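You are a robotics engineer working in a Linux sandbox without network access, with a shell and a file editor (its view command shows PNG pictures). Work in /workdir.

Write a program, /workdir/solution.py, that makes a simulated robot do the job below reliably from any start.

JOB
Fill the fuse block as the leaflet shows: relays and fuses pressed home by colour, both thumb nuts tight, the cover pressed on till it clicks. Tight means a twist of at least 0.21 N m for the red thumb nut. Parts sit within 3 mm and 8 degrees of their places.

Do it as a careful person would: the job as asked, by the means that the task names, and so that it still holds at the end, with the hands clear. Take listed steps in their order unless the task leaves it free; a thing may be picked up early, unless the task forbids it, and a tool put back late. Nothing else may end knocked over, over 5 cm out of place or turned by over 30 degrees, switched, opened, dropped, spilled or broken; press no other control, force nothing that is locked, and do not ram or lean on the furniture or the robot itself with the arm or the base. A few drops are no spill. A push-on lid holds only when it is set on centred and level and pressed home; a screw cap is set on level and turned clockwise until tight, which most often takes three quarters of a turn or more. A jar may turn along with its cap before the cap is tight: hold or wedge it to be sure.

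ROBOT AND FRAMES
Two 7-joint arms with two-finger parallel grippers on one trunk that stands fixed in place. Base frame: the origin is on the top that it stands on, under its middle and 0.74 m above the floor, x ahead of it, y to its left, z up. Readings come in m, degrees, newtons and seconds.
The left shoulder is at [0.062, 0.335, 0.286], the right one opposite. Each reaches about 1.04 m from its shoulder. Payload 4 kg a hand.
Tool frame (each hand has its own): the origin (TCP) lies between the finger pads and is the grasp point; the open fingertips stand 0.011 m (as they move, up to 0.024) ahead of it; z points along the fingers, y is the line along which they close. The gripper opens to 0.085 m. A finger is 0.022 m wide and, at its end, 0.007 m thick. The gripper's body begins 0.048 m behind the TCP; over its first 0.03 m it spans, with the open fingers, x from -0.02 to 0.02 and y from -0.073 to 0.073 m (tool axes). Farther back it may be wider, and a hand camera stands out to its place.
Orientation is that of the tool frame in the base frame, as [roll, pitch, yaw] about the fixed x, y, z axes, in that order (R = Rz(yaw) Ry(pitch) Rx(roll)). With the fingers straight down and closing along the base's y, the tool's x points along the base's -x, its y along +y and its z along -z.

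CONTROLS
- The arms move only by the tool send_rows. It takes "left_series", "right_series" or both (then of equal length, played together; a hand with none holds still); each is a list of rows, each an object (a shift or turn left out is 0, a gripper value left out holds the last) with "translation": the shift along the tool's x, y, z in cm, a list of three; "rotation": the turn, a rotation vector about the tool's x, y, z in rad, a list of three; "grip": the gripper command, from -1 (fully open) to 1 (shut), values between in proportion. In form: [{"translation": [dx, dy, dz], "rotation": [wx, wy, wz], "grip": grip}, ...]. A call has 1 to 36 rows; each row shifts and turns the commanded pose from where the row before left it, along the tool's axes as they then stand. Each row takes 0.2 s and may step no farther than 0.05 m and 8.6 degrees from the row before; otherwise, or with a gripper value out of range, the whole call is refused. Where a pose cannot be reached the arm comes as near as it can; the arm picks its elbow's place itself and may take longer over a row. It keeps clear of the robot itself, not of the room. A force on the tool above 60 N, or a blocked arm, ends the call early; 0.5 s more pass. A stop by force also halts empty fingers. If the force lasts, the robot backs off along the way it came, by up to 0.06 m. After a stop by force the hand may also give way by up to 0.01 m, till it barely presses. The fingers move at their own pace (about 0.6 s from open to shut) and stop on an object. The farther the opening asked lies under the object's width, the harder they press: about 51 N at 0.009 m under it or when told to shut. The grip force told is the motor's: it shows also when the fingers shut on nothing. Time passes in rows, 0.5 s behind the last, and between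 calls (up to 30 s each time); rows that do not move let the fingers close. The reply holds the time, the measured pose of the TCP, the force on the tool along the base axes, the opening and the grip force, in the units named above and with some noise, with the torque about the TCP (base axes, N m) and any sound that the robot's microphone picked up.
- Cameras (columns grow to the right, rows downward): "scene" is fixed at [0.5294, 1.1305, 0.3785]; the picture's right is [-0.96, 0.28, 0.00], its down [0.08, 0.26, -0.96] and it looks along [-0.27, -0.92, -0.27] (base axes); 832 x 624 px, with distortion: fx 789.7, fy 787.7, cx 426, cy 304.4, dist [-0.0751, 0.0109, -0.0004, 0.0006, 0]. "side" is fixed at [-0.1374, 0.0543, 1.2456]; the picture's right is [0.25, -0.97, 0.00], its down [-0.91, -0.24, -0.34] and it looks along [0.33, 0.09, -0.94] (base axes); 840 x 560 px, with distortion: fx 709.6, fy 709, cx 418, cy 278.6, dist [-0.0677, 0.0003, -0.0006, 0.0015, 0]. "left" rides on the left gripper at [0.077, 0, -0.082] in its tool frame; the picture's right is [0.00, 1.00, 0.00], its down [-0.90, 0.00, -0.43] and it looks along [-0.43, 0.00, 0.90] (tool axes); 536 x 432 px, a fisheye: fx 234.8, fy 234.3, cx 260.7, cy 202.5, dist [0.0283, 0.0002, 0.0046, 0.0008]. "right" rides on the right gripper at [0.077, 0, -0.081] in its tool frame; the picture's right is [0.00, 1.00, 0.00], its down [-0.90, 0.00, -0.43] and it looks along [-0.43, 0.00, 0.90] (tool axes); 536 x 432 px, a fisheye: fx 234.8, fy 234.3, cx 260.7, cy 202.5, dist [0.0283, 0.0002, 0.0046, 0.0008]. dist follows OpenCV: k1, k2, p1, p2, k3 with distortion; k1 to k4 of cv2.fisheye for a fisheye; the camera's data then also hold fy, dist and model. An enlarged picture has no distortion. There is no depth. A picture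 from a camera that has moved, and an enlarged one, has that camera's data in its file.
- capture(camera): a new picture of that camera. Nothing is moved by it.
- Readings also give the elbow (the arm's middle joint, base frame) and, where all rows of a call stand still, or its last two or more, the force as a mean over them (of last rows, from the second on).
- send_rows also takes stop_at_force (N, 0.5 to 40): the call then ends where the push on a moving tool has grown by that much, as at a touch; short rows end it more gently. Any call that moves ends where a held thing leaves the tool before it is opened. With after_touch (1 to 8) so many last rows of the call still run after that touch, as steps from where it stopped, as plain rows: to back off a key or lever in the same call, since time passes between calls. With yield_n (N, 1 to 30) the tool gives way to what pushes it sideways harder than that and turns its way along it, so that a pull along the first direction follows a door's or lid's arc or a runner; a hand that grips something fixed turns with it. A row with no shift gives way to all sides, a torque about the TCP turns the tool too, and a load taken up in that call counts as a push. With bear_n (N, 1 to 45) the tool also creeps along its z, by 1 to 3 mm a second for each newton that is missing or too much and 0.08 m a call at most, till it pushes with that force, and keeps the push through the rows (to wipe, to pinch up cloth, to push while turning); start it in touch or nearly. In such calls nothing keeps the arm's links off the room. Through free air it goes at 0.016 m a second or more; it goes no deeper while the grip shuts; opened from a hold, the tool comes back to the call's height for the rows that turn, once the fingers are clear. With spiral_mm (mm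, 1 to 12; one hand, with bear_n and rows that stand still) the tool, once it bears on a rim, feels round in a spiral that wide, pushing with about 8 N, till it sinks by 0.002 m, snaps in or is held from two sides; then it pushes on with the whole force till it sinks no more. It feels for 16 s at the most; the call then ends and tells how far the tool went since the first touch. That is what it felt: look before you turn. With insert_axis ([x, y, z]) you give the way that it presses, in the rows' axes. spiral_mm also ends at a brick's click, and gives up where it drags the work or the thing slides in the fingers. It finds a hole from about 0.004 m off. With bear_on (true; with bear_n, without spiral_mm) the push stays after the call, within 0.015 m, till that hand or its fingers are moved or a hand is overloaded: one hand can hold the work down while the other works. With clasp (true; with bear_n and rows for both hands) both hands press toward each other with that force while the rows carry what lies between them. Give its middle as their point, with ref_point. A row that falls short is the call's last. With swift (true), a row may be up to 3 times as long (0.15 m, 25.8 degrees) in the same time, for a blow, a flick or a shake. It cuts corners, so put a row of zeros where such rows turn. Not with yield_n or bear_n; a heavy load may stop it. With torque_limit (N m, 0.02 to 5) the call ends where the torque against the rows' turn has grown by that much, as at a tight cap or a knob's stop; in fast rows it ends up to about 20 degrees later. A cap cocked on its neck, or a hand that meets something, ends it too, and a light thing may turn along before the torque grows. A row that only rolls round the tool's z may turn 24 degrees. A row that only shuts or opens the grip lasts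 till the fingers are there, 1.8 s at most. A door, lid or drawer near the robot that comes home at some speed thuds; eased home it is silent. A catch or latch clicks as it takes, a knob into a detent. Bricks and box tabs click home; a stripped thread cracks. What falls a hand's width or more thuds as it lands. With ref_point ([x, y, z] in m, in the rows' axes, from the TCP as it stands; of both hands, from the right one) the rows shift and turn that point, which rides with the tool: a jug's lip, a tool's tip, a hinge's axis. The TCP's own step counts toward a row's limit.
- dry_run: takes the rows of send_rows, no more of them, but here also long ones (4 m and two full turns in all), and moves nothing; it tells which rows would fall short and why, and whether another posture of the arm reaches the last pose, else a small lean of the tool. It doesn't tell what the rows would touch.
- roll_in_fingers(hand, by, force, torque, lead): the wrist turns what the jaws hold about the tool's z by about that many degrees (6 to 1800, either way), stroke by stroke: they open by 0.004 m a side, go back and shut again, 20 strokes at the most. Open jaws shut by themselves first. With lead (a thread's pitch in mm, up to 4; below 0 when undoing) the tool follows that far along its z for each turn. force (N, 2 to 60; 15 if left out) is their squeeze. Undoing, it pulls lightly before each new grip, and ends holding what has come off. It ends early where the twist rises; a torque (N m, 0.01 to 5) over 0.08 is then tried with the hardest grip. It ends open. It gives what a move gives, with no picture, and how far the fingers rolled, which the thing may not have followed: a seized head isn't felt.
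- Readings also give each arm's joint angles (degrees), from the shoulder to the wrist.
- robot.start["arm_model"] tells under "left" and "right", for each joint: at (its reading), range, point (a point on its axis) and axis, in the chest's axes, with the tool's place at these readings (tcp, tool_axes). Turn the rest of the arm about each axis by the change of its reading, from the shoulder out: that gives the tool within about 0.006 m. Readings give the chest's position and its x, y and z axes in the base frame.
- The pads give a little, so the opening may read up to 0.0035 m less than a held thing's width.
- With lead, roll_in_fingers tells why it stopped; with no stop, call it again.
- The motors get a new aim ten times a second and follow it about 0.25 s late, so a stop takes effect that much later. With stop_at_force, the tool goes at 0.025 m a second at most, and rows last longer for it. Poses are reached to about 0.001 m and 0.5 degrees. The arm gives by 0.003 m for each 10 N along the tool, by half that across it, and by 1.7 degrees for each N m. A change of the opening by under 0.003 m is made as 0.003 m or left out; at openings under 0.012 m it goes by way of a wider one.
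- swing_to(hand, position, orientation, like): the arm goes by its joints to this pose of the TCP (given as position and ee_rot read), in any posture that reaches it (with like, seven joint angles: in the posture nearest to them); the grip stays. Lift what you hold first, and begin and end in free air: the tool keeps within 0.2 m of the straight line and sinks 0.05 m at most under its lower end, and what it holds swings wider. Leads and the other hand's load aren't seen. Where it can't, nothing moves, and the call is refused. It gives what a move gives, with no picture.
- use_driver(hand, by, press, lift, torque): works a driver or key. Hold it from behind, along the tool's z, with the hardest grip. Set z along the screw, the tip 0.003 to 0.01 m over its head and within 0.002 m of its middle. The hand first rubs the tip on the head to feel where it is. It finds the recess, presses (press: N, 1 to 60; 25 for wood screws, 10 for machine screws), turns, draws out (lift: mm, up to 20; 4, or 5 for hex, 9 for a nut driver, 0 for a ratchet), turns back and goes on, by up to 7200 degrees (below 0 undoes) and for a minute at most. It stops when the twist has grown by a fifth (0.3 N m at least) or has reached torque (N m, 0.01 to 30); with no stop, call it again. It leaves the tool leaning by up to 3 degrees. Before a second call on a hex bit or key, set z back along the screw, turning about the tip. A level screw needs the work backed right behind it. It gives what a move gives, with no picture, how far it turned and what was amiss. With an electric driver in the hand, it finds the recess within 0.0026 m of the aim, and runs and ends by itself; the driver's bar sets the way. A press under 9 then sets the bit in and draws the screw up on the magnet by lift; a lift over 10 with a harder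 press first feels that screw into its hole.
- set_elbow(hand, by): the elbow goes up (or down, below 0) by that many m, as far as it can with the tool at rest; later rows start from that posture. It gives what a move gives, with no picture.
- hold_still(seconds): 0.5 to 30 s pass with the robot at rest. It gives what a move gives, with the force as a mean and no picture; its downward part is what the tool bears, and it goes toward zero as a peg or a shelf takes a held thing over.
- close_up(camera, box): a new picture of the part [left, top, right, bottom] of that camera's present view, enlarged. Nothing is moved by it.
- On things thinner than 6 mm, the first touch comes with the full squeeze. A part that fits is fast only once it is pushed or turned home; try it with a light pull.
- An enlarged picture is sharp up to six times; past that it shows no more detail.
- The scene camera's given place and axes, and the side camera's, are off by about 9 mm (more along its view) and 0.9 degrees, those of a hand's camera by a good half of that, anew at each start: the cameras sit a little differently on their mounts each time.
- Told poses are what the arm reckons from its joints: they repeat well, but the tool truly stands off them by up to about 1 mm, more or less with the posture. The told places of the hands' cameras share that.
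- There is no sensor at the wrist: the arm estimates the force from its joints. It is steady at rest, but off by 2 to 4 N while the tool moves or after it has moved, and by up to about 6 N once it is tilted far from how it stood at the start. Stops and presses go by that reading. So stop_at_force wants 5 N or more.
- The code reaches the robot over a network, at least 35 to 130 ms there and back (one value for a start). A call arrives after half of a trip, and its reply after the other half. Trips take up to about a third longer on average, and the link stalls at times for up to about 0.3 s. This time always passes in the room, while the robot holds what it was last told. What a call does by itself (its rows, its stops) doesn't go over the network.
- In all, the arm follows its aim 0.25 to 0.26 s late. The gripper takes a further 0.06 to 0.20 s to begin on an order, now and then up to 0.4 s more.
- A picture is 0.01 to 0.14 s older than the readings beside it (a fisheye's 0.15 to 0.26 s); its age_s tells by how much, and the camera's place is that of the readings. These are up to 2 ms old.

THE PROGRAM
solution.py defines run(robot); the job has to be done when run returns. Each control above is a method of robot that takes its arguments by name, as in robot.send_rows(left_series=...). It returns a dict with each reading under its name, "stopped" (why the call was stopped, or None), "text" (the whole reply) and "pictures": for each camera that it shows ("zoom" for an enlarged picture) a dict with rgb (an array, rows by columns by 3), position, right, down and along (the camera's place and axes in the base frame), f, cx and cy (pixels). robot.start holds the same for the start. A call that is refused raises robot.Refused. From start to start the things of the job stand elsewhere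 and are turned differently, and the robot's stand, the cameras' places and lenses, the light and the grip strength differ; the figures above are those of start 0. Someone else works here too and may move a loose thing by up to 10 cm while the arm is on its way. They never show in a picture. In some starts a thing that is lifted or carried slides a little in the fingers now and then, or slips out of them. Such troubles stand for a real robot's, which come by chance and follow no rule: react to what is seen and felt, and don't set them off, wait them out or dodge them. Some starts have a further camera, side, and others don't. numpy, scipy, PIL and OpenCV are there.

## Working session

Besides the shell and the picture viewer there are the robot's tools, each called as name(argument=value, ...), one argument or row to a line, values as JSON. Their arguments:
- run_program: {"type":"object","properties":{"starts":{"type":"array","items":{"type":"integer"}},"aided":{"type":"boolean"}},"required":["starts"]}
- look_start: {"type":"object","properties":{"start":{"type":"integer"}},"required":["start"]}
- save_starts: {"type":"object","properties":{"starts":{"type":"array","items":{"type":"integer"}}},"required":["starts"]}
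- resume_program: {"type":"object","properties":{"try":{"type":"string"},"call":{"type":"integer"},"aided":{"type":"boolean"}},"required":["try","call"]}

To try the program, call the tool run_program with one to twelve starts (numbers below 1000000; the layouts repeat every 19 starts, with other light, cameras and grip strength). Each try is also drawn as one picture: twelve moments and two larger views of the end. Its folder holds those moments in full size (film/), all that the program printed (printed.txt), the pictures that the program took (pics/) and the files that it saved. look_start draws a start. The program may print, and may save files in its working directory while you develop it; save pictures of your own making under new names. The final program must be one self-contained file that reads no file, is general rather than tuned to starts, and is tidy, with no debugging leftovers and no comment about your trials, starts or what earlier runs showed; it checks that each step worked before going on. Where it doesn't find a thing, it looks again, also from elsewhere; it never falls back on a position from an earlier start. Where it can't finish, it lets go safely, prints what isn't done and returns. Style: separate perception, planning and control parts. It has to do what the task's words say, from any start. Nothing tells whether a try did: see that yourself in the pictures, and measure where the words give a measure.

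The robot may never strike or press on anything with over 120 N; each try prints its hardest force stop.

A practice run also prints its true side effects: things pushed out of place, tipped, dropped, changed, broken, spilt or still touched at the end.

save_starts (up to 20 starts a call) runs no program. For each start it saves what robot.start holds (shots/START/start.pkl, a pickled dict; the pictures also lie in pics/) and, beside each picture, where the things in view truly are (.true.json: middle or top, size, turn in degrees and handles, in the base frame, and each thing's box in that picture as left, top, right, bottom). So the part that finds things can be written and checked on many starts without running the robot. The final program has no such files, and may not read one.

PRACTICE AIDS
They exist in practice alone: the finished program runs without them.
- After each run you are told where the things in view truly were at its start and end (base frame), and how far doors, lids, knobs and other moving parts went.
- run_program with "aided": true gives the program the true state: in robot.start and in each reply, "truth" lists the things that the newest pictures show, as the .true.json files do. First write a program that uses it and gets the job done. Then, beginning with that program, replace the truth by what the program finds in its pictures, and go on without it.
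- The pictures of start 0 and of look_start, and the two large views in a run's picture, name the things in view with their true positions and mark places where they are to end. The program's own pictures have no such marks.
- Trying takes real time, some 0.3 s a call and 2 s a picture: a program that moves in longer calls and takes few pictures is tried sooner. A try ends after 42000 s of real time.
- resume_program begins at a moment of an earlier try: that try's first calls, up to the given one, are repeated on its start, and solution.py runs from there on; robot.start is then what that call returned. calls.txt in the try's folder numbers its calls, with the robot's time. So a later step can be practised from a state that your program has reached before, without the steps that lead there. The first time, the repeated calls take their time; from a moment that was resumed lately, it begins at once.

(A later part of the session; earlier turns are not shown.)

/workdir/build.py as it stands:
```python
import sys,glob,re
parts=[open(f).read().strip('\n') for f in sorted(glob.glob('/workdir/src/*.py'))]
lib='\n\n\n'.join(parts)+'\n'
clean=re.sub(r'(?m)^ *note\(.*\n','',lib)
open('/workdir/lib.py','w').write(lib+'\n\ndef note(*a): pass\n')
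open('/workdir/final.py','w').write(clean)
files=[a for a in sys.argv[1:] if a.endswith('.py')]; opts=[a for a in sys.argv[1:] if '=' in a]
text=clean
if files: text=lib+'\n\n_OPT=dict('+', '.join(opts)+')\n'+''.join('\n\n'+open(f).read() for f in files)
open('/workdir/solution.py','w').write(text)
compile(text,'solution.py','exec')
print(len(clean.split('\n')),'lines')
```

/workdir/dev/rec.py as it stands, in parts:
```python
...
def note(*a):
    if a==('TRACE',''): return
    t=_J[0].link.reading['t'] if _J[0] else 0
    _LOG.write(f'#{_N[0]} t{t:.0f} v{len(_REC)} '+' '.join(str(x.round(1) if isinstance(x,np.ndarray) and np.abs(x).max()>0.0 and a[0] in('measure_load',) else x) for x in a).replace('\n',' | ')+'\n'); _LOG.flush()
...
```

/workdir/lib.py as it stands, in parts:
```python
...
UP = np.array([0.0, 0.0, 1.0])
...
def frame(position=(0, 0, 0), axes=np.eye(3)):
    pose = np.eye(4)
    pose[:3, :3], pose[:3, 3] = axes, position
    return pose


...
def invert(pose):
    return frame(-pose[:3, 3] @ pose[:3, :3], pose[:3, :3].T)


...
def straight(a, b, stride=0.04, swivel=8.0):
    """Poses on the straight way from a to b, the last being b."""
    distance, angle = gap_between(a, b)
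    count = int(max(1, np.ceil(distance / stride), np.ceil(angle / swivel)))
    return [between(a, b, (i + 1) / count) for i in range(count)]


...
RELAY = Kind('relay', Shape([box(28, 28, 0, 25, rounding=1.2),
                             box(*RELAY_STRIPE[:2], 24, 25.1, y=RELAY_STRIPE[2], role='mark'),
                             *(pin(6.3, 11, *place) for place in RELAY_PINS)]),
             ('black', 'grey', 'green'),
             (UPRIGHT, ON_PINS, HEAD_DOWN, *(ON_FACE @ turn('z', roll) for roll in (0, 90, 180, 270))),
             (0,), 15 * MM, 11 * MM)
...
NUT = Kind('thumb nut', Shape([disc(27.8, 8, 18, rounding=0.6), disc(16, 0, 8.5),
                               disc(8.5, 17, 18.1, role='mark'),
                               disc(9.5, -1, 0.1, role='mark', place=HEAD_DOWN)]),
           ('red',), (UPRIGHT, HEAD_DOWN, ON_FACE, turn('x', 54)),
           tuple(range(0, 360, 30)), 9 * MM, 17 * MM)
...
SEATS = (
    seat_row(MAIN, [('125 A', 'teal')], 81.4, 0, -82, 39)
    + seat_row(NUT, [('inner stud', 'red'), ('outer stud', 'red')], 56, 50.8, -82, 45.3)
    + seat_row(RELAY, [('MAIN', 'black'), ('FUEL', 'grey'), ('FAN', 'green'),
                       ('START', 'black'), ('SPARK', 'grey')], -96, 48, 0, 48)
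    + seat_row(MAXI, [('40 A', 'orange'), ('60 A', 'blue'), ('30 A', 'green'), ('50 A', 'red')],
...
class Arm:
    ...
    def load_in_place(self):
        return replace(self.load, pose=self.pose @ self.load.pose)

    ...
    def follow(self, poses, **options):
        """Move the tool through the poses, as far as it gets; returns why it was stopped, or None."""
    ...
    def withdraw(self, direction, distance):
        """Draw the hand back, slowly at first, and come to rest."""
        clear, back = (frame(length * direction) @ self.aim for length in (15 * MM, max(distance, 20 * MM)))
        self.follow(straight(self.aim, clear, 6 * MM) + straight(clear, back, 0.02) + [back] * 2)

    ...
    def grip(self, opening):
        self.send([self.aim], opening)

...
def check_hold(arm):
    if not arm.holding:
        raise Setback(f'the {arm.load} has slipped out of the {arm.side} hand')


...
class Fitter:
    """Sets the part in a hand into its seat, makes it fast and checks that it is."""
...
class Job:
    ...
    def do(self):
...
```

```bash
cd /workdir && cat src/60_control.py src/70_survey.py src/39_scene.py
```

```text
# ======================================================================================
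# Control: one arm with its gripper and camera
# ======================================================================================

class Link:
    """The robot and its newest readings."""

    def __init__(self, robot):
        self.robot = robot
        self.reading = robot.start
        self.clicks = 0     # how many snaps and clicks have been heard
        self.busy = None    # the arm that moved last

    def act(self, control, **arguments):
        try:
            self.reading = getattr(self.robot, control)(**arguments)
        except self.robot.Refused as refusal:
            raise Refusal(f'{control} was refused: {refusal}') from None
        self.clicks += bool(re.search(r'heard:.*(snap|click)', self.reading['text']))
        return self.reading


class Arm:
    """One arm. It keeps track of the pose that it was last told, from which rows count."""
    WIDE_OPEN = 0.085
    HARDEST_PUSH = 50   # N

    def __init__(self, link, side):
        start = link.robot.start
        chest = frame(start['chest position'], np.array(start['chest axes']).T)
        self.link, self.side, self.partner = link, side, None
        self.outward = 1 if side == 'left' else -1
        self.chain = Chain(start['arm_model'][side], chest)
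        self.home = stance(self, downward([0.3, 0.66 * self.outward, 0.36], 30 * self.outward))
        self.aim = self.pose
        self.mount, self.gains = NOMINAL_MOUNT, np.ones(3)
        self.block = None       # the block's pose as this arm reckons it
        self.load = None        # the part in the fingers, with its pose in the tool's frame
        self.load_width = 0.0
        self.barred = []        # postures to which no way was found

    def read(self, name):
        return self.link.reading[f'{self.side}_{name}']

    @property
    def pose(self):
        axes = Rotation.from_euler('xyz', self.read('ee_rot'), degrees=True).as_matrix()
        return frame(self.read('position'), axes)

    @property
    def joints(self):
        return np.array(self.read('joint angles'))

    @property
    def opening(self):
        return self.read('opening')

    @property
    def holding(self):
        return self.load is not None and self.opening > 2 * MM

    @property
    def load_grip(self):
        return Grip(invert(self.load.pose), self.load_width)

    @property
    def load_in_place(self):
        return replace(self.load, pose=self.pose @ self.load.pose)

    def bodies(self, pose):
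        """The hand and what it holds, with the tool at a pose."""
        held = [(self.load.kind.shape, pose @ self.load.pose)] if self.load else []
        return [(hand_shape(self.opening), pose), *held]

    def rows_for(self, poses):
        moves = [invert(a) @ b for a, b in zip([self.aim] + poses, poses)]
        return [{'translation': (move[:3, 3] * 100).tolist(),
                 'rotation': rotation_of(move).tolist()} for move in moves]

    def send(self, poses, opening=None, **options):
        """Aim the tool at the poses in turn; returns why it was stopped, or None."""
        rows = self.rows_for(poses)
        if opening is not None:
            rows[0]['grip'] = float(np.clip(1 - 2 * opening / self.WIDE_OPEN, -1, 1))
        self.link.busy = self
        stopped = self.link.act('send_rows', **{f'{self.side}_series': rows}, **options)['stopped']
        self.aim = self.pose if stopped else poses[-1]
        return stopped

    def follow(self, poses, **options):
        """Move the tool through the poses, as far as it gets; returns why it was stopped, or None."""
        for first in range(0, len(poses), 36):
            if stopped := self.send(poses[first:first + 36], **options):
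                return stopped
            distance, angle = gap_between(self.aim, self.pose)
            if distance > 4 * MM or angle > 2:
                self.relax()
        return None

    def relax(self):
        """Aim at where the tool is, which ends any push."""
        self.swing(Stance(self, self.pose, self.joints, 0))

    def slide(self, goal, stride=0.04, rest=0, **options):
        """Go straight to a pose that has to be reached."""
        stopped = self.follow(straight(self.aim, goal, stride) + [goal] * rest, **options)
        if stopped or self.aim is not goal and gap_between(self.aim, goal)[0] > MM:
            raise Setback(f'the {self.side} hand did not get through: {stopped or "it fell short"}')

    def withdraw(self, direction, distance):
        """Draw the hand back, slowly at first, and come to rest."""
        clear, back = (frame(length * direction) @ self.aim for length in (15 * MM, max(distance, 20 * MM)))
        self.follow(straight(self.aim, clear, 6 * MM) + straight(clear, back, 0.02) + [back] * 2)

    @contextlib.contextmanager
    def reaching_in(self, way_out):
        """Whatever happens meanwhile, the hand comes back afterwards in a direction."""
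        start = self.aim
        try:
            yield
        finally:
            self.withdraw(way_out, (start - self.aim)[:3, 3] @ way_out)

    def bear(self, force, seconds, **options):
        """Creep straight down until something bears a light force, and leave off again."""
        self.send([self.aim] * round(seconds / 0.2), bear_n=force, insert_axis=(-self.aim[2, :3]).tolist(), **options)
        self.relax()

    def push_down(self, start, joints, force):
        """Push straight down under a pose. The arm gives sideways as well as upwards, so it aims against both."""
        aim = self.chain.sag(joints, -force * UP) @ shift(z=(self.pose - start)[2, 3]) @ start
        self.send(straight(self.aim, aim, 4 * MM) + [aim] * 2)

    def press(self, forces):
        """Push with each force in turn, up to the one after a click; returns how far the tool sank after the first."""
        start, joints, clicks, heights = self.aim, self.joints, self.link.clicks, []
        for force in forces:
            clicked = self.link.clicks > clicks
            self.push_down(start, joints, force)
            heights.append(self.pose[2, 3])
            note('   press', force, ((self.pose - start)[:3, 3] / MM).round(1), self.read('force'))
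            swerved = np.linalg.norm((self.pose - start)[:2, 3]) > 4.5 * MM
            if clicked or swerved or self.read('force')[2] > self.HARDEST_PUSH:
                break
        self.relax()
        return heights[0] - heights[-1]

    def roll(self, degrees, torque, lead):
        """Turn what is between the jaws, stroke by stroke. Returns how far, and whether the twist rose to the torque."""
        text = self.link.act('roll_in_fingers', hand=self.side, by=degrees, force=15, torque=torque, lead=lead)['text']
        self.relax()
        rolled = re.search(r'fingers rolled: (\d+)', text)
        return int(rolled[1]) if rolled else 0, 'rose to the torque' in text

    def grip(self, opening):
        self.send([self.aim], opening)

    def let_go(self, opening):
        self.grip(opening)
        self.load = None

    def settle(self):
        """Stand still until a picture no longer lags behind the readings."""
        self.follow([self.aim] * 2)

    def swing(self, goal):
        self.link.busy = self
        angles = Rotation.from_matrix(goal.pose[:3, :3]).as_euler('xyz', degrees=True)
        stopped = self.link.act('swing_to', hand=self.side, position=goal.pose[:3, 3].tolist(),
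                                orientation=angles.tolist(), like=goal.joints.tolist())['stopped']
        self.aim = self.pose if stopped else goal.pose
        if stopped:
            raise Setback(f'the {self.side} arm was stopped: {stopped}')

    def view_of(self, picture):
        view = View(picture, self.pose, self.mount, self.opening, self.gains)
        view.hands.append((hand_shape(self.partner.opening), self.partner.pose))
        return view

    def wide_view(self):
        return self.view_of(self.link.robot.capture(camera=self.side)['pictures'][self.side])

    def close_view(self, target, width):
        """An enlarged picture, about that wide at the target."""
        whole = self.view_of(self.link.robot.start['pictures'][self.side])
        half = max(whole.focal[0] * np.arctan(width / 2 / np.linalg.norm(target - whole.eye)), 24)
        middle = np.clip(whole.project(target), half, whole.size - 1 - half)
        window = np.r_[middle - half, middle + half].round().astype(int).tolist()
        return self.view_of(self.link.robot.close_up(camera=self.side, box=window)['pictures']['zoom'])
# ======================================================================================
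# Control: moving about and looking
# ======================================================================================

class Mover:
    """Takes the arms to their stances, and the idle one out of the way."""

    def __init__(self, arms, scene):
        self.arms, self.router = arms, Router(scene)

    def go(self, goal, alone=True):
        """Swing to a stance; the other arm makes way where it has to, unless it has to stay."""
        if goal is None:
            raise Setback('a pose is out of reach')
        if goal.travel < 0.5 or self.travel(goal, 5 if alone else 40):
            return
        for making_way in ([goal.arm.partner], [goal.arm, goal.arm.partner]) if alone else ():
            for arm in making_way:
                self.park(arm)
            if self.travel(goal, 40):
                return
        goal.arm.barred.append(goal.joints)
        raise Setback(f'the {goal.arm.side} arm finds no free way')

    def travel(self, goal, detours):
        """Tells whether the arm got to its goal, by one of the first so many ways."""
        for refusals in range(1 + detours // 15):
            route = next(itertools.islice(self.router.routes(goal, detours), refusals, None), None)
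            if route is None:
                break
            with contextlib.suppress(Refusal):
                for leg in route:
                    goal.arm.swing(leg)
                return True
        return False

    def park(self, arm):
        if arm.home.travel > 10:
            self.travel(arm.home, 40)

    def look(self, target, distance, width, arms=None, cost=None):
        """A close view of the target by one of the arms whose hands are empty."""
        arms = arms or [arm for arm in self.arms if not arm.load]
        for option in itertools.islice(self.router.viewpoints(arms, target, distance, cost), 4):
            try:
                self.go(option)
            except Setback:
                continue
            option.arm.settle()
            return option.arm.close_view(target, width)
        raise Setback(f'no camera gets a view of {np.round(target, 2)}')


class Surveyor:
    """Keeps the scene up to date by looking."""
    TILE = 0.19
    UNSEEN = (Shape([box(900, 2200, 0, 230, 600)], 50), UPRIGHT)    # all that may stand on the bench

    def __init__(self, arms, scene, mover):
        self.arms, self.scene, self.mover = arms, scene, mover
        self.feet = list(scene.fixtures)
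        self.distances = itertools.cycle((0.35, 0.42, 0.3))
        self.wide_views = {}    # each arm's newest ones
        self.in_doubt = False   # whether the tray may have been moved

    def begin(self):
        """Find the block, how each camera sits on its hand, and then all else."""
        scene = self.scene
        scene.fixtures, scene.loose = [*self.feet, self.UNSEEN], []
        views = self.overview()
        for block, _ in spot_block(views):
            self.map_out(views, block)
            if self.calibrate():
                self.map_out(views, scene.block)
                self.find_tray(views)
                self.find_cover(views)
                small_parts_known = lambda: all(kind is COVER for kind, _ in scene.lacking())
                return self.search(between(scene.tray, scene.block, 0.25)[:3, 3], small_parts_known)
        raise Setback('the fuse block is not to be seen')

    def overview(self):
        """Wide views of the whole bench through the open jaws, each time from a little elsewhere."""
        ahead = next(self.distances)
        for arm in self.arms[::-1]:
            self.wide_views[arm] = own = []
            arm.grip(arm.WIDE_OPEN)
            for side in (0.6, 0.36, 0.12):
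                self.mover.go(stance(arm, downward([ahead, side * arm.outward, 0.42], 0)))
                arm.settle()
                own.append(arm.wide_view())
            arm.gains = white_balance(own)
            for view in own:
                view.gains = arm.gains
        return [view for own in self.wide_views.values() for view in own]

    def map_out(self, views, block):
        """Place the bench and the large things on it, given where the block is."""
        scene = self.scene
        scene.bench, scene.fixtures, scene.block, scene.tray = Overhead(views, 0.0), list(self.feet), block, None
        scene.tray = spot_tray(views, scene.bodies())[0][0]
        scene.fixtures.append((LEAFLET, spot_leaflet(views, scene.bodies())[0][0]))
        scene.fixtures += [(WALL, spot_wall(scene.bench)), *spot_clutter(views, scene.bodies())]

    def calibrate(self):
        """Learn from the block's slots just where it is and how the cameras sit; tells whether they were there."""
        cameras = list(itertools.takewhile(bool, map(self.sight_slots, self.arms)))
        poses = len(cameras) == len(self.arms) and calibrate(cameras, self.scene.block)
        if poses:
            for arm, (mount, block) in zip(self.arms, poses):
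                arm.mount, arm.block = mount, block
                for view in self.wide_views[arm]:
                    view.camera = view.tool @ mount
            self.scene.block = between(*(arm.block for arm in self.arms), 0.5)
        return bool(poses)

    def sight_slots(self, arm):
        """Four views of the block from different sides, with their slots; None if these are not there."""
        sightings, tools = [], []
        for along in itertools.cycle((-0.06, 0.035)):
            target = carry(self.scene.block, [along, -0.045, SLOT_LEVEL])
            view = self.mover.look(target, 0.21, 0.25, [arm], unlike(tools))
            slots, pixels = match_slots(view, self.scene.block, 60 * MM, 7)
            tools.append(view.tool)
            if len(slots) >= 18:
                sightings.append((view, slots, pixels))
            if len(sightings) == 4:
                return sightings
            if len(tools) - len(sightings) > 2:
                return None

    def locate(self, shape, pose, width):
        """A large thing's pose from a close look at where it seems to be, and that view; or no pose."""
        view = self.mover.look(carry(pose, shape.middle), 0.3, width)
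        pose = fit_pose(shape, pose, [view], (10, 10, 0.3, 0.2, 0.2, 5), reaches=(10, 6, 3, 2, 1))
        return pose if agreement(shape, pose, [view]).quality > 0.55 else None, view

    def find_tray(self, views):
        self.scene.tray, last = None, self.scene.tray
        candidates = spot_tray(views, self.scene.bodies(loose=False))
        for self.scene.tray, _ in candidates:
            pose, view = self.locate(TRAY, self.scene.tray, 0.33)
            if pose is not None:
                self.scene.tray = pose
                return self.take_in(view)
        self.scene.tray = candidates[0][0]

    def find_cover(self, views):
        self.scene.loose = [part for part in self.scene.loose if part.kind is not COVER]
        for guess, _ in spot_cover(views, self.scene.bodies(loose=False)):
            pose, view = self.locate(COVER.shape, guess, 0.36)
            if pose is not None:
                return self.scene.loose.append(Part(COVER, 'black', pose, 1.0, [view]))

    def check_tray(self):
        """Look whether the tray still stands where it did; if not, find it and its parts anew."""
        last = self.scene.tray
        pose, _ = self.locate(TRAY, last, 0.33)
        if pose is None or gap_between(pose, last)[0] > 4 * MM:
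            self.scene.loose = [part for part in self.scene.loose if room([part.body], [(TRAY, last)]) > 2 * MM]
            self.find_tray(self.overview())

    def find(self, seat, near):
        """Tells whether a part for the seat is known, after looking for any of its sort that have gone missing."""
        def all_known():
            return not self.scene.lacking()[seat.kind, seat.colour]

        if self.in_doubt or not all_known():
            self.in_doubt = False
            self.check_tray()
        if seat.kind is not COVER:
            self.search(near, all_known)
        elif not all_known():
            self.find_cover(self.overview())
        return bool(self.scene.loose_for(seat))

    def look_again(self, part):
        """Check on a loose part from another side than it was last seen from."""
        cost = unlike([view.tool for view in part.views])
        self.take_in(self.mover.look(part.middle, 0.2, max(0.15, 3 * part.kind.shape.radius), cost=cost), part)

    def take_in(self, view, wanted=None, thorough=False):
        """Drop the parts that a close view shows to be gone, check the colours of the others and add the new ones."""
        scene = self.scene
        scene.loose = [part for part in scene.loose if refit(part, view, scene, part is wanted) is not False]
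        finder = PartFinder(view, scene, [*scene.loose, *scene.fitted.values()])
        for part in scene.loose:
            if view in part.views and part.kind is not COVER and (part is wanted or part.colour in NEUTRAL):
                part.colour = finder.palette.colour_of(part) or part.colour
        scene.loose += finder.search(thorough)

    def search(self, centre, enough):
        """Look the bench over, outwards from a point and in ever wider rounds, until enough is found."""
        looked = []
        for radius, offset in itertools.product((0.42, 0.8), (0, 0.5)):
            grid = centre[:2] + self.TILE * (np.argwhere(np.ones((9, 9))) - 4 + offset)
            tiles = [tile for tile in np.maximum(grid[grid[:, 0] > -0.07], [0.08, -np.inf])
                     if np.linalg.norm(tile - centre[:2]) < radius and self.scene.bench.near(tile) and tuple(tile) not in looked]
            last = centre[:2]
            while tiles and not enough():
                last = tiles.pop(np.argmin([np.linalg.norm(tile - last) + np.linalg.norm(tile - centre[:2]) for tile in tiles]))
                looked.append(tuple(last))
                with contextlib.suppress(Setback):
                    self.take_in(self.mover.look(np.r_[last, 0.01], 0.35, 0.26), thorough=offset > 0)


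def unlike(tools):
    """A cost for views with the hand turned as it was before."""
    return lambda pose, sight: sum(12 * max(0, 1 - gap_between(pose, tool)[1] / 80) for tool in tools)
# ======================================================================================
# Perception: what is known to be where
# ======================================================================================

@dataclass
class Scene:
    fixtures: list                                  # the robot's own feet, the leaflet and clutter
    block: np.ndarray = None
    tray: np.ndarray = None
    loose: list = field(default_factory=list)       # the cover too
    fitted: dict = field(default_factory=dict)      # parts by their seats
    bench: Overhead = None

    def bodies(self, without=None, loose=True):
        large = [(shape, pose) for shape, pose in ((BLOCK, self.block), (TRAY, self.tray)) if pose is not None]
        parts = [*self.fitted.values(), *(self.loose if loose else ())]
        return self.fixtures + large + [part.body for part in parts if part is not without]

    def loose_for(self, seat):
        """The loose parts that belong in a seat. One that has come to lie on the block goes before the others."""
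        parts = [part for part in self.loose if part.kind is seat.kind and part.colour == seat.colour]
        return [part for part in parts if self.on_block(part)][:1] or parts

    def on_block(self, part):
        return part.middle[2] > 35 * MM and room([part.body], [(BLOCK, self.block)]) < 10 * MM

    def on_stud(self, part, seat):
        """Whether a nut stands on a seat's stud, so that its thread may have taken."""
        offset = (part.pose - self.block @ seat.pose)[:3, 3]
        return part.kind is NUT and part.pose[2, 2] > 0.9 and np.linalg.norm(offset[:2]) < 4 * MM and offset[2] < NUT.engage

    def lacking(self):
        """The kinds and colours of which fewer parts are known than the empty seats need."""
        needed = Counter((seat.kind, seat.colour) for seat in SEATS if seat not in self.fitted)
        return needed - Counter((part.kind, part.colour) for part in self.loose)

    def is_wedged(self, part):
        """Whether a part stands on its pins in the tray where this has no place for them."""
        local = invert(self.tray) @ part.pose
        return (part.kind in SOCKETS and local[2, 2] > 0.9 and TRAY.distances(carry(local, part.kind.shape.corners)).min() < 2 * MM
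                and all(np.linalg.norm((place - local)[:2, 3]) > 5 * MM for _, place in TRAY_PLACES))

    def free_spots(self, radius):
        """Places on the bare bench with room around a thing of that radius, the most central first."""
        space = self.bench.clearances(self.bodies(), bench_edge=True)
        cells = np.argwhere(space[::12, ::12] > radius + 25 * MM) * 12
        spots = self.bench.place(cells)
        return spots[np.argsort(np.linalg.norm(spots - [0.3, 0], axis=1) - np.minimum(space[tuple(cells.T)], radius + 0.05))]
```

```bash
cd /workdir && ls runs | tail -40; for r in 134 136 147 144; do echo == $r; ./lg 041_start$r 150 | grep -E "DROP|snapshot|PRINT" | head -40; done
```

```text
038_start132
038_start133
038_start137
038_start138
039_start129
040_start129
041_start134
041_start135
041_start136
041_start140
041_start144
041_start147
042_start150
042_start151
042_start152
042_start153
042_start154
042_start155
042_start156
042_start157
042_start158
042_start159
042_start160
042_start161
043_start140
044_start159
046_start159
047_start159
048_start162
048_start163
048_start164
048_start165
048_start166
048_start167
048_start168
048_start169
048_start170
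048_start171
048_start172
048_start173
== 134
#88 t162 v26 DROP teal main fuse (125 A) [0.301 0.145 0.115]
#90 t165 v26 PRINT teal main fuse (125 A): the teal main fuse has slipped out of the right hand
#254 t800 v56 DROP grey relay (FUEL) [0.379 0.274 0.13 ]
#256 t803 v56 PRINT grey relay (FUEL): the grey relay has slipped out of the left hand
#455 t1107 v92 DROP red maxi fuse (50 A) [0.304 0.217 0.13 ]
#457 t1109 v92 PRINT red maxi fuse (50 A): the red maxi fuse has slipped out of the right hand
#468 t1138 v95 PRINT red maxi fuse (50 A): the fingers find no room at the part
#474 t1154 v97 PRINT red maxi fuse (50 A): the fingers find no room at the part
#483 t1194 v99 PRINT red maxi fuse (50 A): the fingers find no room at the part
#489 t1213 v101 PRINT red maxi fuse (50 A): the fingers find no room at the part
#495 t1229 v103 PRINT red maxi fuse (50 A): the fingers find no room at the part
#501 t1246 v105 PRINT red maxi fuse (50 A): the fingers find no room at the part
#508 t1265 v107 PRINT red maxi fuse (50 A): the fingers find no room at the part
#514 t1284 v109 PRINT red maxi fuse (50 A): the fingers find no room at the part
#520 t1300 v111 PRINT red maxi fuse (50 A): the fingers find no room at the part
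#526 t1318 v113 PRINT red maxi fuse (50 A): the fingers find no room at the part
#533 t1337 v115 PRINT red maxi fuse (50 A): the fingers find no room at the part
#608 t1476 v129 DROP blue blade fuse (15 A) [0.248 0.33  0.119]
#610 t1480 v129 PRINT blue blade fuse (15 A): the blue blade fuse has slipped out of the right hand
#674 t1581 v140 PRINT beige blade fuse (5 A): the part is not where it seemed to be
#793 t1768 v178 PRINT beige blade fuse (5 A): no such part is to be seen
#798 t1788 v179 PRINT yellow blade fuse (20 A): the part is not where it seemed to be
#1000 t2147 v215 PRINT Not done: red maxi fuse (50 A), black cover (top)
== 136
#91 t185 v24 DROP red thumb nut (inner stud) [0.247 0.182 0.124]
#93 t187 v24 PRINT red thumb nut (inner stud): the red thumb nut has slipped out of the left hand
#198 t688 v40 DROP grey relay (FUEL) [0.361 0.307 0.13 ]
#200 t691 v40 PRINT grey relay (FUEL): the grey relay has slipped out of the left hand
#587 t1314 v150 PRINT grey relay (SPARK): no such part is to be seen
#676 t1452 v179 PRINT grey relay (SPARK): no such part is to be seen
#710 t1506 v185 PRINT blue maxi fuse (60 A): the right arm was stopped: stopped (right hand): the held thing left the tool; the commanded pose is now 
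#730 t1545 v189 PRINT blue maxi fuse (60 A): the left arm was stopped: stopped (left hand): the held thing left the tool; the commanded pose is now th
#787 t1651 v201 DROP green maxi fuse (30 A) [0.311 0.257 0.13 ]
#789 t1654 v201 PRINT green maxi fuse (30 A): the green maxi fuse has slipped out of the right hand
#798 t1676 v204 PRINT green maxi fuse (30 A): the fingers find no room at the part
#805 t1700 v206 PRINT green maxi fuse (30 A): the fingers find no room at the part
#811 t1719 v208 PRINT green maxi fuse (30 A): the fingers find no room at the part
#817 t1734 v210 PRINT green maxi fuse (30 A): the fingers find no room at the part
#824 t1753 v212 PRINT green maxi fuse (30 A): the fingers find no room at the part
#855 t1813 v218 PRINT green maxi fuse (30 A): the fingers find no room at the part
#864 t1839 v220 PRINT green maxi fuse (30 A): the fingers find no room at the part
#870 t1854 v222 PRINT green maxi fuse (30 A): the fingers find no room at the part
#877 t1872 v224 PRINT green maxi fuse (30 A): the fingers find no room at the part
#883 t1889 v226 PRINT green maxi fuse (30 A): the fingers find no room at the part
#890 t1910 v228 PRINT green maxi fuse (30 A): the fingers find no room at the part
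#1148 t2398 v273 DROP green blade fuse (30 A) [0.283 0.228 0.12 ]
#1150 t2401 v273 PRINT green blade fuse (30 A): the green blade fuse has slipped out of the right hand
#1161 t2425 v276 PRINT green blade fuse (30 A): the fingers find no room at the part
#1167 t2442 v278 PRINT green blade fuse (30 A): the fingers find no room at the part
#1176 t2464 v280 PRINT green blade fuse (30 A): the fingers find no room at the part
#1182 t2479 v282 PRINT green blade fuse (30 A): the fingers find no room at the part
#1188 t2493 v284 PRINT green blade fuse (30 A): the fingers find no room at the part
#1194 t2508 v286 PRINT green blade fuse (30 A): the fingers find no room at the part
== 147
#160 t460 v38 DROP red thumb nut (outer stud) [0.25  0.118 0.124]
#162 t463 v38 PRINT red thumb nut (outer stud): the red thumb nut has slipped out of the right hand
#178 t496 v42 PRINT red thumb nut (outer stud): the part has been lost from sight
#300 t856 v62 DROP green relay (FAN) [0.361 0.238 0.13 ]
#302 t858 v62 PRINT green relay (FAN): the green relay has slipped out of the left hand
#343 t916 v70 PRINT black relay (START): the left arm was stopped: stopped (left hand): the held thing left the tool; the commanded pose is now the me
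#449 t1092 v90 DROP orange maxi fuse (40 A) [0.271 0.341 0.131]
#451 t1094 v90 PRINT orange maxi fuse (40 A): the orange maxi fuse has slipped out of the right hand
#622 t1380 v124 DROP red blade fuse (10 A) [0.268 0.343 0.12 ]
#624 t1382 v124 PRINT red blade fuse (10 A): the red blade fuse has slipped out of the left hand
#633 t1398 v127 PRINT red blade fuse (10 A): the fingers find no room at the part
#639 t1411 v129 PRINT red blade fuse (10 A): the fingers find no room at the part
#645 t1417 v131 PRINT red blade fuse (10 A): the fingers find no room at the part
#651 t1424 v133 PRINT red blade fuse (10 A): the fingers find no room at the part
#657 t1432 v135 PRINT red blade fuse (10 A): the fingers find no room at the part
#866 t1811 v171 PRINT red blade fuse (10 A): the fingers find no room at the part
#872 t1823 v173 PRINT red blade fuse (10 A): the fingers find no room at the part
#878 t1836 v175 PRINT red blade fuse (10 A): the fingers find no room at the part
#884 t1848 v177 PRINT red blade fuse (10 A): the fingers find no room at the part
#890 t1860 v179 PRINT red blade fuse (10 A): the fingers find no room at the part
#896 t1873 v181 PRINT red blade fuse (10 A): the fingers find no room at the part
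#898 t1877 v181 PRINT Not done: red blade fuse (10 A), black cover (top)
== 144
#91 t177 v24 DROP red thumb nut (inner stud) [0.274 0.199 0.124]
#93 t180 v24 PRINT red thumb nut (inner stud): the red thumb nut has slipped out of the left hand
#101 t195 v26 PRINT red thumb nut (inner stud): the right arm finds no free way
#106 t207 v27 PRINT red thumb nut (inner stud): the right arm finds no free way
#111 t220 v28 PRINT red thumb nut (inner stud): the right arm finds no free way
#116 t232 v29 PRINT red thumb nut (inner stud): the right arm finds no free way
#121 t244 v30 PRINT red thumb nut (inner stud): the right arm finds no free way
#126 t257 v31 PRINT red thumb nut (outer stud): the right arm finds no free way
#131 t270 v32 PRINT red thumb nut (outer stud): the right arm finds no free way
#136 t282 v33 PRINT red thumb nut (outer stud): the right arm finds no free way
#141 t295 v34 PRINT red thumb nut (outer stud): the right arm finds no free way
#146 t308 v35 PRINT red thumb nut (outer stud): the right arm finds no free way
#151 t320 v36 PRINT red thumb nut (outer stud): the right arm finds no free way
#156 t333 v37 PRINT red thumb nut (inner stud): the right arm finds no free way
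#161 t346 v38 PRINT red thumb nut (inner stud): the right arm finds no free way
#166 t358 v39 PRINT red thumb nut (inner stud): the right arm finds no free way
#171 t371 v40 PRINT red thumb nut (inner stud): the right arm finds no free way
#176 t384 v41 PRINT red thumb nut (inner stud): the right arm finds no free way
#181 t396 v42 PRINT red thumb nut (inner stud): the right arm finds no free way
#186 t408 v43 PRINT red thumb nut (outer stud): the right arm finds no free way
#191 t421 v44 PRINT red thumb nut (outer stud): the right arm finds no free way
#196 t433 v45 PRINT red thumb nut (outer stud): the right arm finds no free way
#201 t446 v46 PRINT red thumb nut (outer stud): the right arm finds no free way
#206 t458 v47 PRINT red thumb nut (outer stud): the right arm finds no free way
#211 t470 v48 PRINT red thumb nut (outer stud): the right arm finds no free way
#275 t570 v59 DROP green relay (FAN) [0.352 0.264 0.131]
#277 t572 v59 PRINT green relay (FAN): the green relay has slipped out of the left hand
```

```bash
cd /workdir && grep -nE "snapshot|REFUSED" runs/041_start134/log.txt | cut -c1-80 | sed -n 1,30p; echo; grep -E "snapshot|REFUSED" runs/041_start147/log.txt | cut -c1-60 | sed -n 1,30p | tr '\n' ';'; echo;  grep -E "snapshot|REFUSED" runs/041_start136/log.txt | cut -c1-60 | tr '\n' ';'; echo; grep -E "snapshot|REFUSED" runs/041_start144/log.txt | cut -c1-60 | head -8| tr '\n' ';'
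```

```text
3:#76 t142 v24 snapshot seat 0 real 148
8:#90 t165 v26 snapshot seat 0 real 169
11:#141 t270 v40     REFUSED right [0.277 0.148 0.138] [ 56.  28.  -0. 115. -56.
12:#142 t270 v40     REFUSED right [0.277 0.148 0.138] [ 56.  28.  -0. 115. -56.
13:#144 t273 v40     REFUSED right [0.277 0.148 0.138] [ 56.  28.  -0. 115. -56.
14:#146 t275 v40     REFUSED right [0.277 0.148 0.138] [ 56.  28.  -0. 115. -56.
21:#158 t300 v42 snapshot seat 1 real 323
35:#190 t536 v46 snapshot seat 2 real 543
49:#219 t747 v50 snapshot seat 3 real 765
62:#242 t781 v54 snapshot seat 4 real 798
67:#256 t803 v56 snapshot seat 4 real 819
80:#285 t845 v62 snapshot seat 5 real 860
93:#308 t878 v66 snapshot seat 6 real 894
107:#332 t915 v70 snapshot seat 7 real 930
126:#374 t985 v78 snapshot seat 8 real 1005
138:#396 t1018 v82 snapshot seat 9 real 1037
150:#419 t1052 v86 snapshot seat 10 real 1073
163:#442 t1087 v90 snapshot seat 11 real 1111
168:#457 t1109 v92 snapshot seat 11 real 1133
170:#468 t1138 v95 snapshot seat 11 real 1169
172:#474 t1154 v97 snapshot seat 11 real 1188
174:#483 t1194 v99 snapshot seat 11 real 1224
176:#489 t1213 v101 snapshot seat 11 real 1249
178:#495 t1229 v103 snapshot seat 11 real 1267
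180:#501 t1246 v105 snapshot seat 11 real 1289
182:#508 t1265 v107 snapshot seat 11 real 1311
184:#514 t1284 v109 snapshot seat 11 real 1334
186:#520 t1300 v111 snapshot seat 11 real 1356
188:#526 t1318 v113 snapshot seat 11 real 1379
190:#533 t1337 v115 snapshot seat 12 real 1401

#73 t137 v23 snapshot seat 0 real 132;#92 t165 v27 snapshot seat 1 real 160;#128 t400 v32 snapshot seat 2 real 406;#139 t416 v34     REFUSED left [ 0.304 -0.083  0.22 ] [  43.;#140 t416 v34     REFUSED left [ 0.304 -0.083  0.22 ] [  43.;#162 t463 v38 snapshot seat 2 real 477;#178 t496 v42 snapshot seat 2 real 521;#236 t755 v52 snapshot seat 3 real 769;#264 t802 v56 snapshot seat 4 real 810;#288 t837 v60 snapshot seat 5 real 843;#302 t858 v62 snapshot seat 5 real 862;#332 t897 v68 snapshot seat 6 real 901;#343 t916 v70 snapshot seat 6 real 920;#362 t948 v74     REFUSED right [ 0.42  -0.002  0.149] [ 17.;#363 t948 v74     REFUSED right [ 0.42  -0.117  0.22 ] [  59;#365 t951 v74     REFUSED right [ 0.42  -0.002  0.149] [ 17.;#396 t999 v80 snapshot seat 7 real 1012;#434 t1065 v88 snapshot seat 8 real 1081;#451 t1094 v90 snapshot seat 8 real 1109;#497 t1168 v100 snapshot seat 9 real 1186;#548 t1258 v110 snapshot seat 10 real 1286;#571 t1293 v114 snapshot seat 11 real 1323;#595 t1327 v118 snapshot seat 12 real 1360;#624 t1382 v124 snapshot seat 12 real 1419;#633 t1398 v127 snapshot seat 12 real 1437;#639 t1411 v129 snapshot seat 12 real 1451;#645 t1417 v131 snapshot seat 12 real 1460;#651 t1424 v133 snapshot seat 12 real 1470;#657 t1432 v135 snapshot seat 13 real 1481;#702 t1496 v144 snapshot seat 14 real 1557;
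#57 t122 v18 snapshot seat 0 real 125;#76 t149 v22 snapshot seat 1 real 152;#93 t187 v24 snapshot seat 1 real 182;#130 t412 v30 snapshot seat 2 real 424;#162 t632 v34 snapshot seat 3 real 620;#186 t669 v38 snapshot seat 4 real 658;#200 t691 v40 snapshot seat 4 real 678;#357 t945 v90     REFUSED right [0.42  0.008 0.157] [ 18.  3;#359 t950 v90     REFUSED right [0.42  0.008 0.157] [ 18.  3;#361 t954 v90     REFUSED right [0.42  0.008 0.157] [ 18.  3;#363 t956 v90     REFUSED right [0.42  0.008 0.157] [ 18.  3;#395 t1011 v96 snapshot seat 5 real 1021;#421 t1052 v100 snapshot seat 6 real 1056;#445 t1088 v104 snapshot seat 7 real 1091;#587 t1314 v150 snapshot seat 7 real 1303;#676 t1452 v179 snapshot seat 8 real 1443;#698 t1486 v183 snapshot seat 9 real 1481;#710 t1506 v185 snapshot seat 9 real 1500;#730 t1545 v189 snapshot seat 9 real 1542;#775 t1630 v199 snapshot seat 10 real 1640;#789 t1654 v201 snapshot seat 10 real 1663;#798 t1676 v204 snapshot seat 10 real 1691;#805 t1700 v206 snapshot seat 10 real 1715;#811 t1719 v208 snapshot seat 10 real 1742;#817 t1734 v210 snapshot seat 10 real 1762;#824 t1753 v212 snapshot seat 11 real 1785;#850 t1793 v217 snapshot seat 10 real 1826;#855 t1813 v218 snapshot seat 10 real 1847;#864 t1839 v220 snapshot seat 10 real 1871;#870 t1854 v222 snapshot seat 10 real 1888;#877 t1872 v224 snapshot seat 10 real 1907;#883 t1889 v226 snapshot seat 10 real 1926;#890 t1910 v228 snapshot seat 12 real 1949;#921 t1955 v233 snapshot seat 13 real 1999;#967 t2039 v241 snapshot seat 14 real 2092;#982 t2076 v243     REFUSED left [0.42  0.02  0.141] [ 14.  ;#983 t2076 v243     REFUSED left [0.42  0.02  0.141] [ 14.  ;#984 t2076 v243     REFUSED left [ 0.335 -0.011  0.22 ] [  3;#986 t2078 v243     REFUSED left [0.42  0.02  0.141] [ 14.  ;#1022 t2140 v249 snapshot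 seat 15 real 2201;#1079 t2279 v259 snapshot seat 16 real 2373;#1120 t2346 v267 snapshot seat 17 real 2457;#1150 t2401 v273 snapshot seat 17 real 2521;#1161 t2425 v276 snapshot seat 17 real 2546;#1167 t2442 v278 snapshot seat 17 real 2565;#1176 t2464 v280 snapshot seat 17 real 2589;#1182 t2479 v282 snapshot seat 17 real 2607;#1188 t2493 v284 snapshot seat 17 real 2624;
#57 t115 v18 snapshot seat 0 real 115;#76 t142 v22 snapshot seat 1 real 142;#93 t180 v24 snapshot seat 1 real 176;#101 t195 v26 snapshot seat 1 real 192;#106 t207 v27 snapshot seat 1 real 204;#111 t220 v28 snapshot seat 1 real 217;#116 t232 v29 snapshot seat 1 real 229;#121 t244 v30 snapshot seat 2 real 242;
```

```bash
cd /workdir && sed -n 450,456p runs/041_start134/calls.txt | cut -c1-150; python build.py dev/rec.py "resume=('041_start134',457)" until=11 setbacks=8
```

```text
450 1105.8 s swing_to
451 1106.8 s send_rows
452 1108.0 s send_rows
453 1109.4 s send_rows
454 1111.9 s swing_to
455 1112.8 s send_rows
456 1112.9 s close_up
2726 lines
```

resume_program(
  try="041_start134",
  call=453,
  aided=true,
)

```text
start 134: the program ran to its end; ended at 1199 s after 46 calls; force stops 0; side effects: none; picture: runs/049_start134/film.png
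truly, at the start (base frame, m): main fuse middle [0.352, -0.202, 0.028], turned -89.0 degrees; black plug-in relay middle [0.4, -0.118, 0.025], turned -89.0 degrees; grey plug-in relay middle [0.398, -0.022, 0.025], turned -89.0 degrees; green plug-in relay middle [0.401, -0.166, 0.025], turned -89.0 degrees; black plug-in relay middle [0.402, -0.214, 0.025], turned -89.0 degrees; grey plug-in relay middle [0.399, -0.07, 0.025], turned -89.0 degrees; orange maxi fuse middle [0.342, -0.103, 0.023], turned -89.0 degrees; blue maxi fuse middle [0.34, -0.019, 0.023], turned -89.0 degrees; green maxi fuse middle [0.343, -0.145, 0.023], turned -89.0 degrees; red maxi fuse middle [0.341, -0.061, 0.023], turned -89.0 degrees; red blade fuse middle [0.112, -0.057, 0.002], turned -159.0 degrees; blue blade fuse middle [0.189, 0.123, 0.002], turned 91.0 degrees; beige blade fuse middle [0.083, -0.129, 0.002], turned 154.0 degrees; yellow blade fuse middle [0.138, 0.133, 0.002], turned -146.0 degrees; blue blade fuse middle [0.286, -0.132, 0.021], turned -89.0 degrees; green blade fuse middle [0.354, 0.097, 0.002], turned -8.0 degrees
truly, at the end (base frame, m): 
ABORT until
```

```bash
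cd /workdir && ./lg 049_start134 200 | head -60
```

```text
#463 t1128 v2 pick_for == red maxi fuse (50 A): right pass at [0.181 0.242 0.004] q0.83 up 0.00 lean 0 gripcost 0.3 cpu 3.2
#472 t1150 v4 shut right w 29.1 for 29.3
#480 t1167 v6 measure_load right 2 moved [ 0.4  0.2 -0.1] ang 0.5 q 0.91
#483 t1169 v8 measure_load right 2 moved [ 0.3  0.1 -0.4] ang 0.4 q 0.88
#486 t1173 v8 shut left w 9.0 for 8.9
#492 t1184 v9 measure_load left 1 moved [-0.4 -0.1  0.2] ang 1.1 q 0.79
#492 t1184 v9 line_up 50 A left lean 0 block [-0.1 -0.   0. ]
#494 t1188 v9     send_rows left bear_n=10 F [-2.2, 0.2, 8.4] w 0.009
#495 t1189 v9 lowered [0.1 0.3 5.7]
#496 t1190 v9    press 12 [-0.1 -0.1 -1. ] [-0.7, -0.7, 11.3]
#497 t1192 v9    press 20 [ 0.   0.  -4.6] [0.6, -2.3, 13.8]
#498 t1193 v9     send_rows left F [-0.3, 0.2, 27.4] w 0.009 heard: snap
#498 t1193 v9    press 27 [-0.1  0.2 -6.1] [-0.3, 0.2, 27.4]
#499 t1195 v9    press 33 [ 0.1  0.4 -6.2] [-1.5, 1.3, 38.6]
#503 t1199 v10 look_at red maxi fuse off [0.1 0.3 0.4] ang 0.7 q 0.97
#503 t1199 v10 ABORT until
#503 t1199 v10 END real 1231 cpu 10
```

View /workdir/runs/049_start134/film.png

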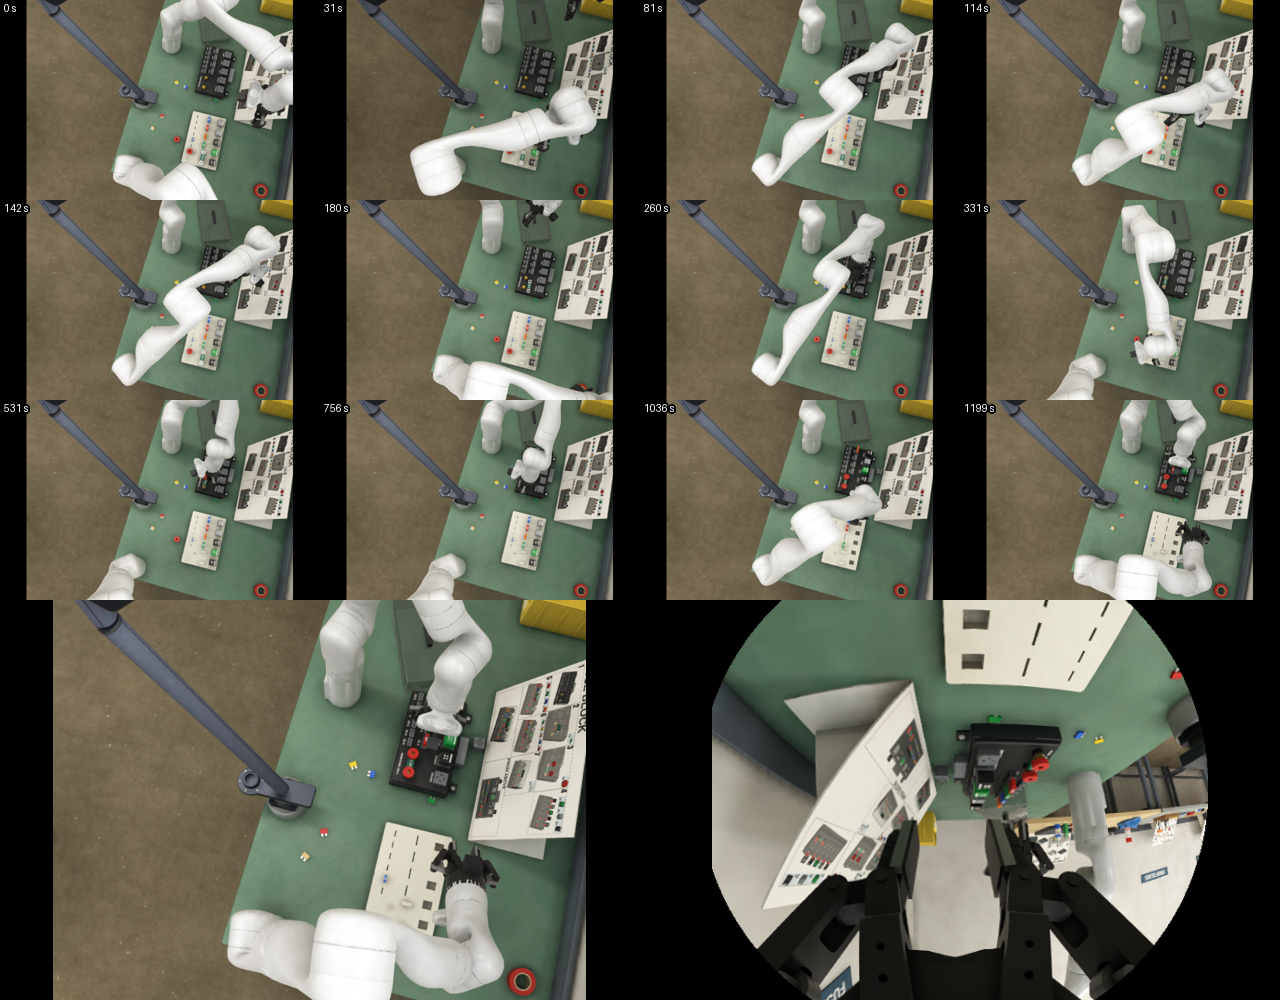

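```bash
cd /workdir && cat > dev/t_fish.py <<'E'
def _test(J):
    rng=np.random.default_rng(int(abs(J.link.robot.start['pictures']['left']['rgb'].astype(int).sum()))%100000)
    todo={s for s in SEATS[3:18] if rng.random()<(0.3 if s.kind is RELAY else 0.6)}
    real=Fitter.hover
    def hover(self,arm,seat):
        pose=real(self,arm,seat)
        if seat in todo:
            todo.discard(seat)
            here=invert(arm.block)@arm.load_in_place.pose
            to=np.array([np.clip(here[0,3]+rng.uniform(-0.03,0.03),-0.09,0.09),rng.uniform(-0.085,-0.025)])
            off=arm.block[:3,:3]@np.r_[to-here[:2,3],-0.025]
            arm.follow(straight(arm.aim,frame(off)@arm.aim,0.02)+[frame(off)@arm.aim],stop_at_force=14)
            note('DROP',seat,arm.load_in_place.middle)
            arm.grip(0.06); arm.withdraw(UP,0.04); arm.grip(0); check_hold(arm)
        return pose
    Fitter.hover=hover
    f=J.fill; J.fill=lambda seat:None if seat.kind is NUT else f(seat)
    J.do()
E
python build.py dev/rec.py dev/t_fish.py setbacks=40 tmax=3000
```

```text
2726 lines
```

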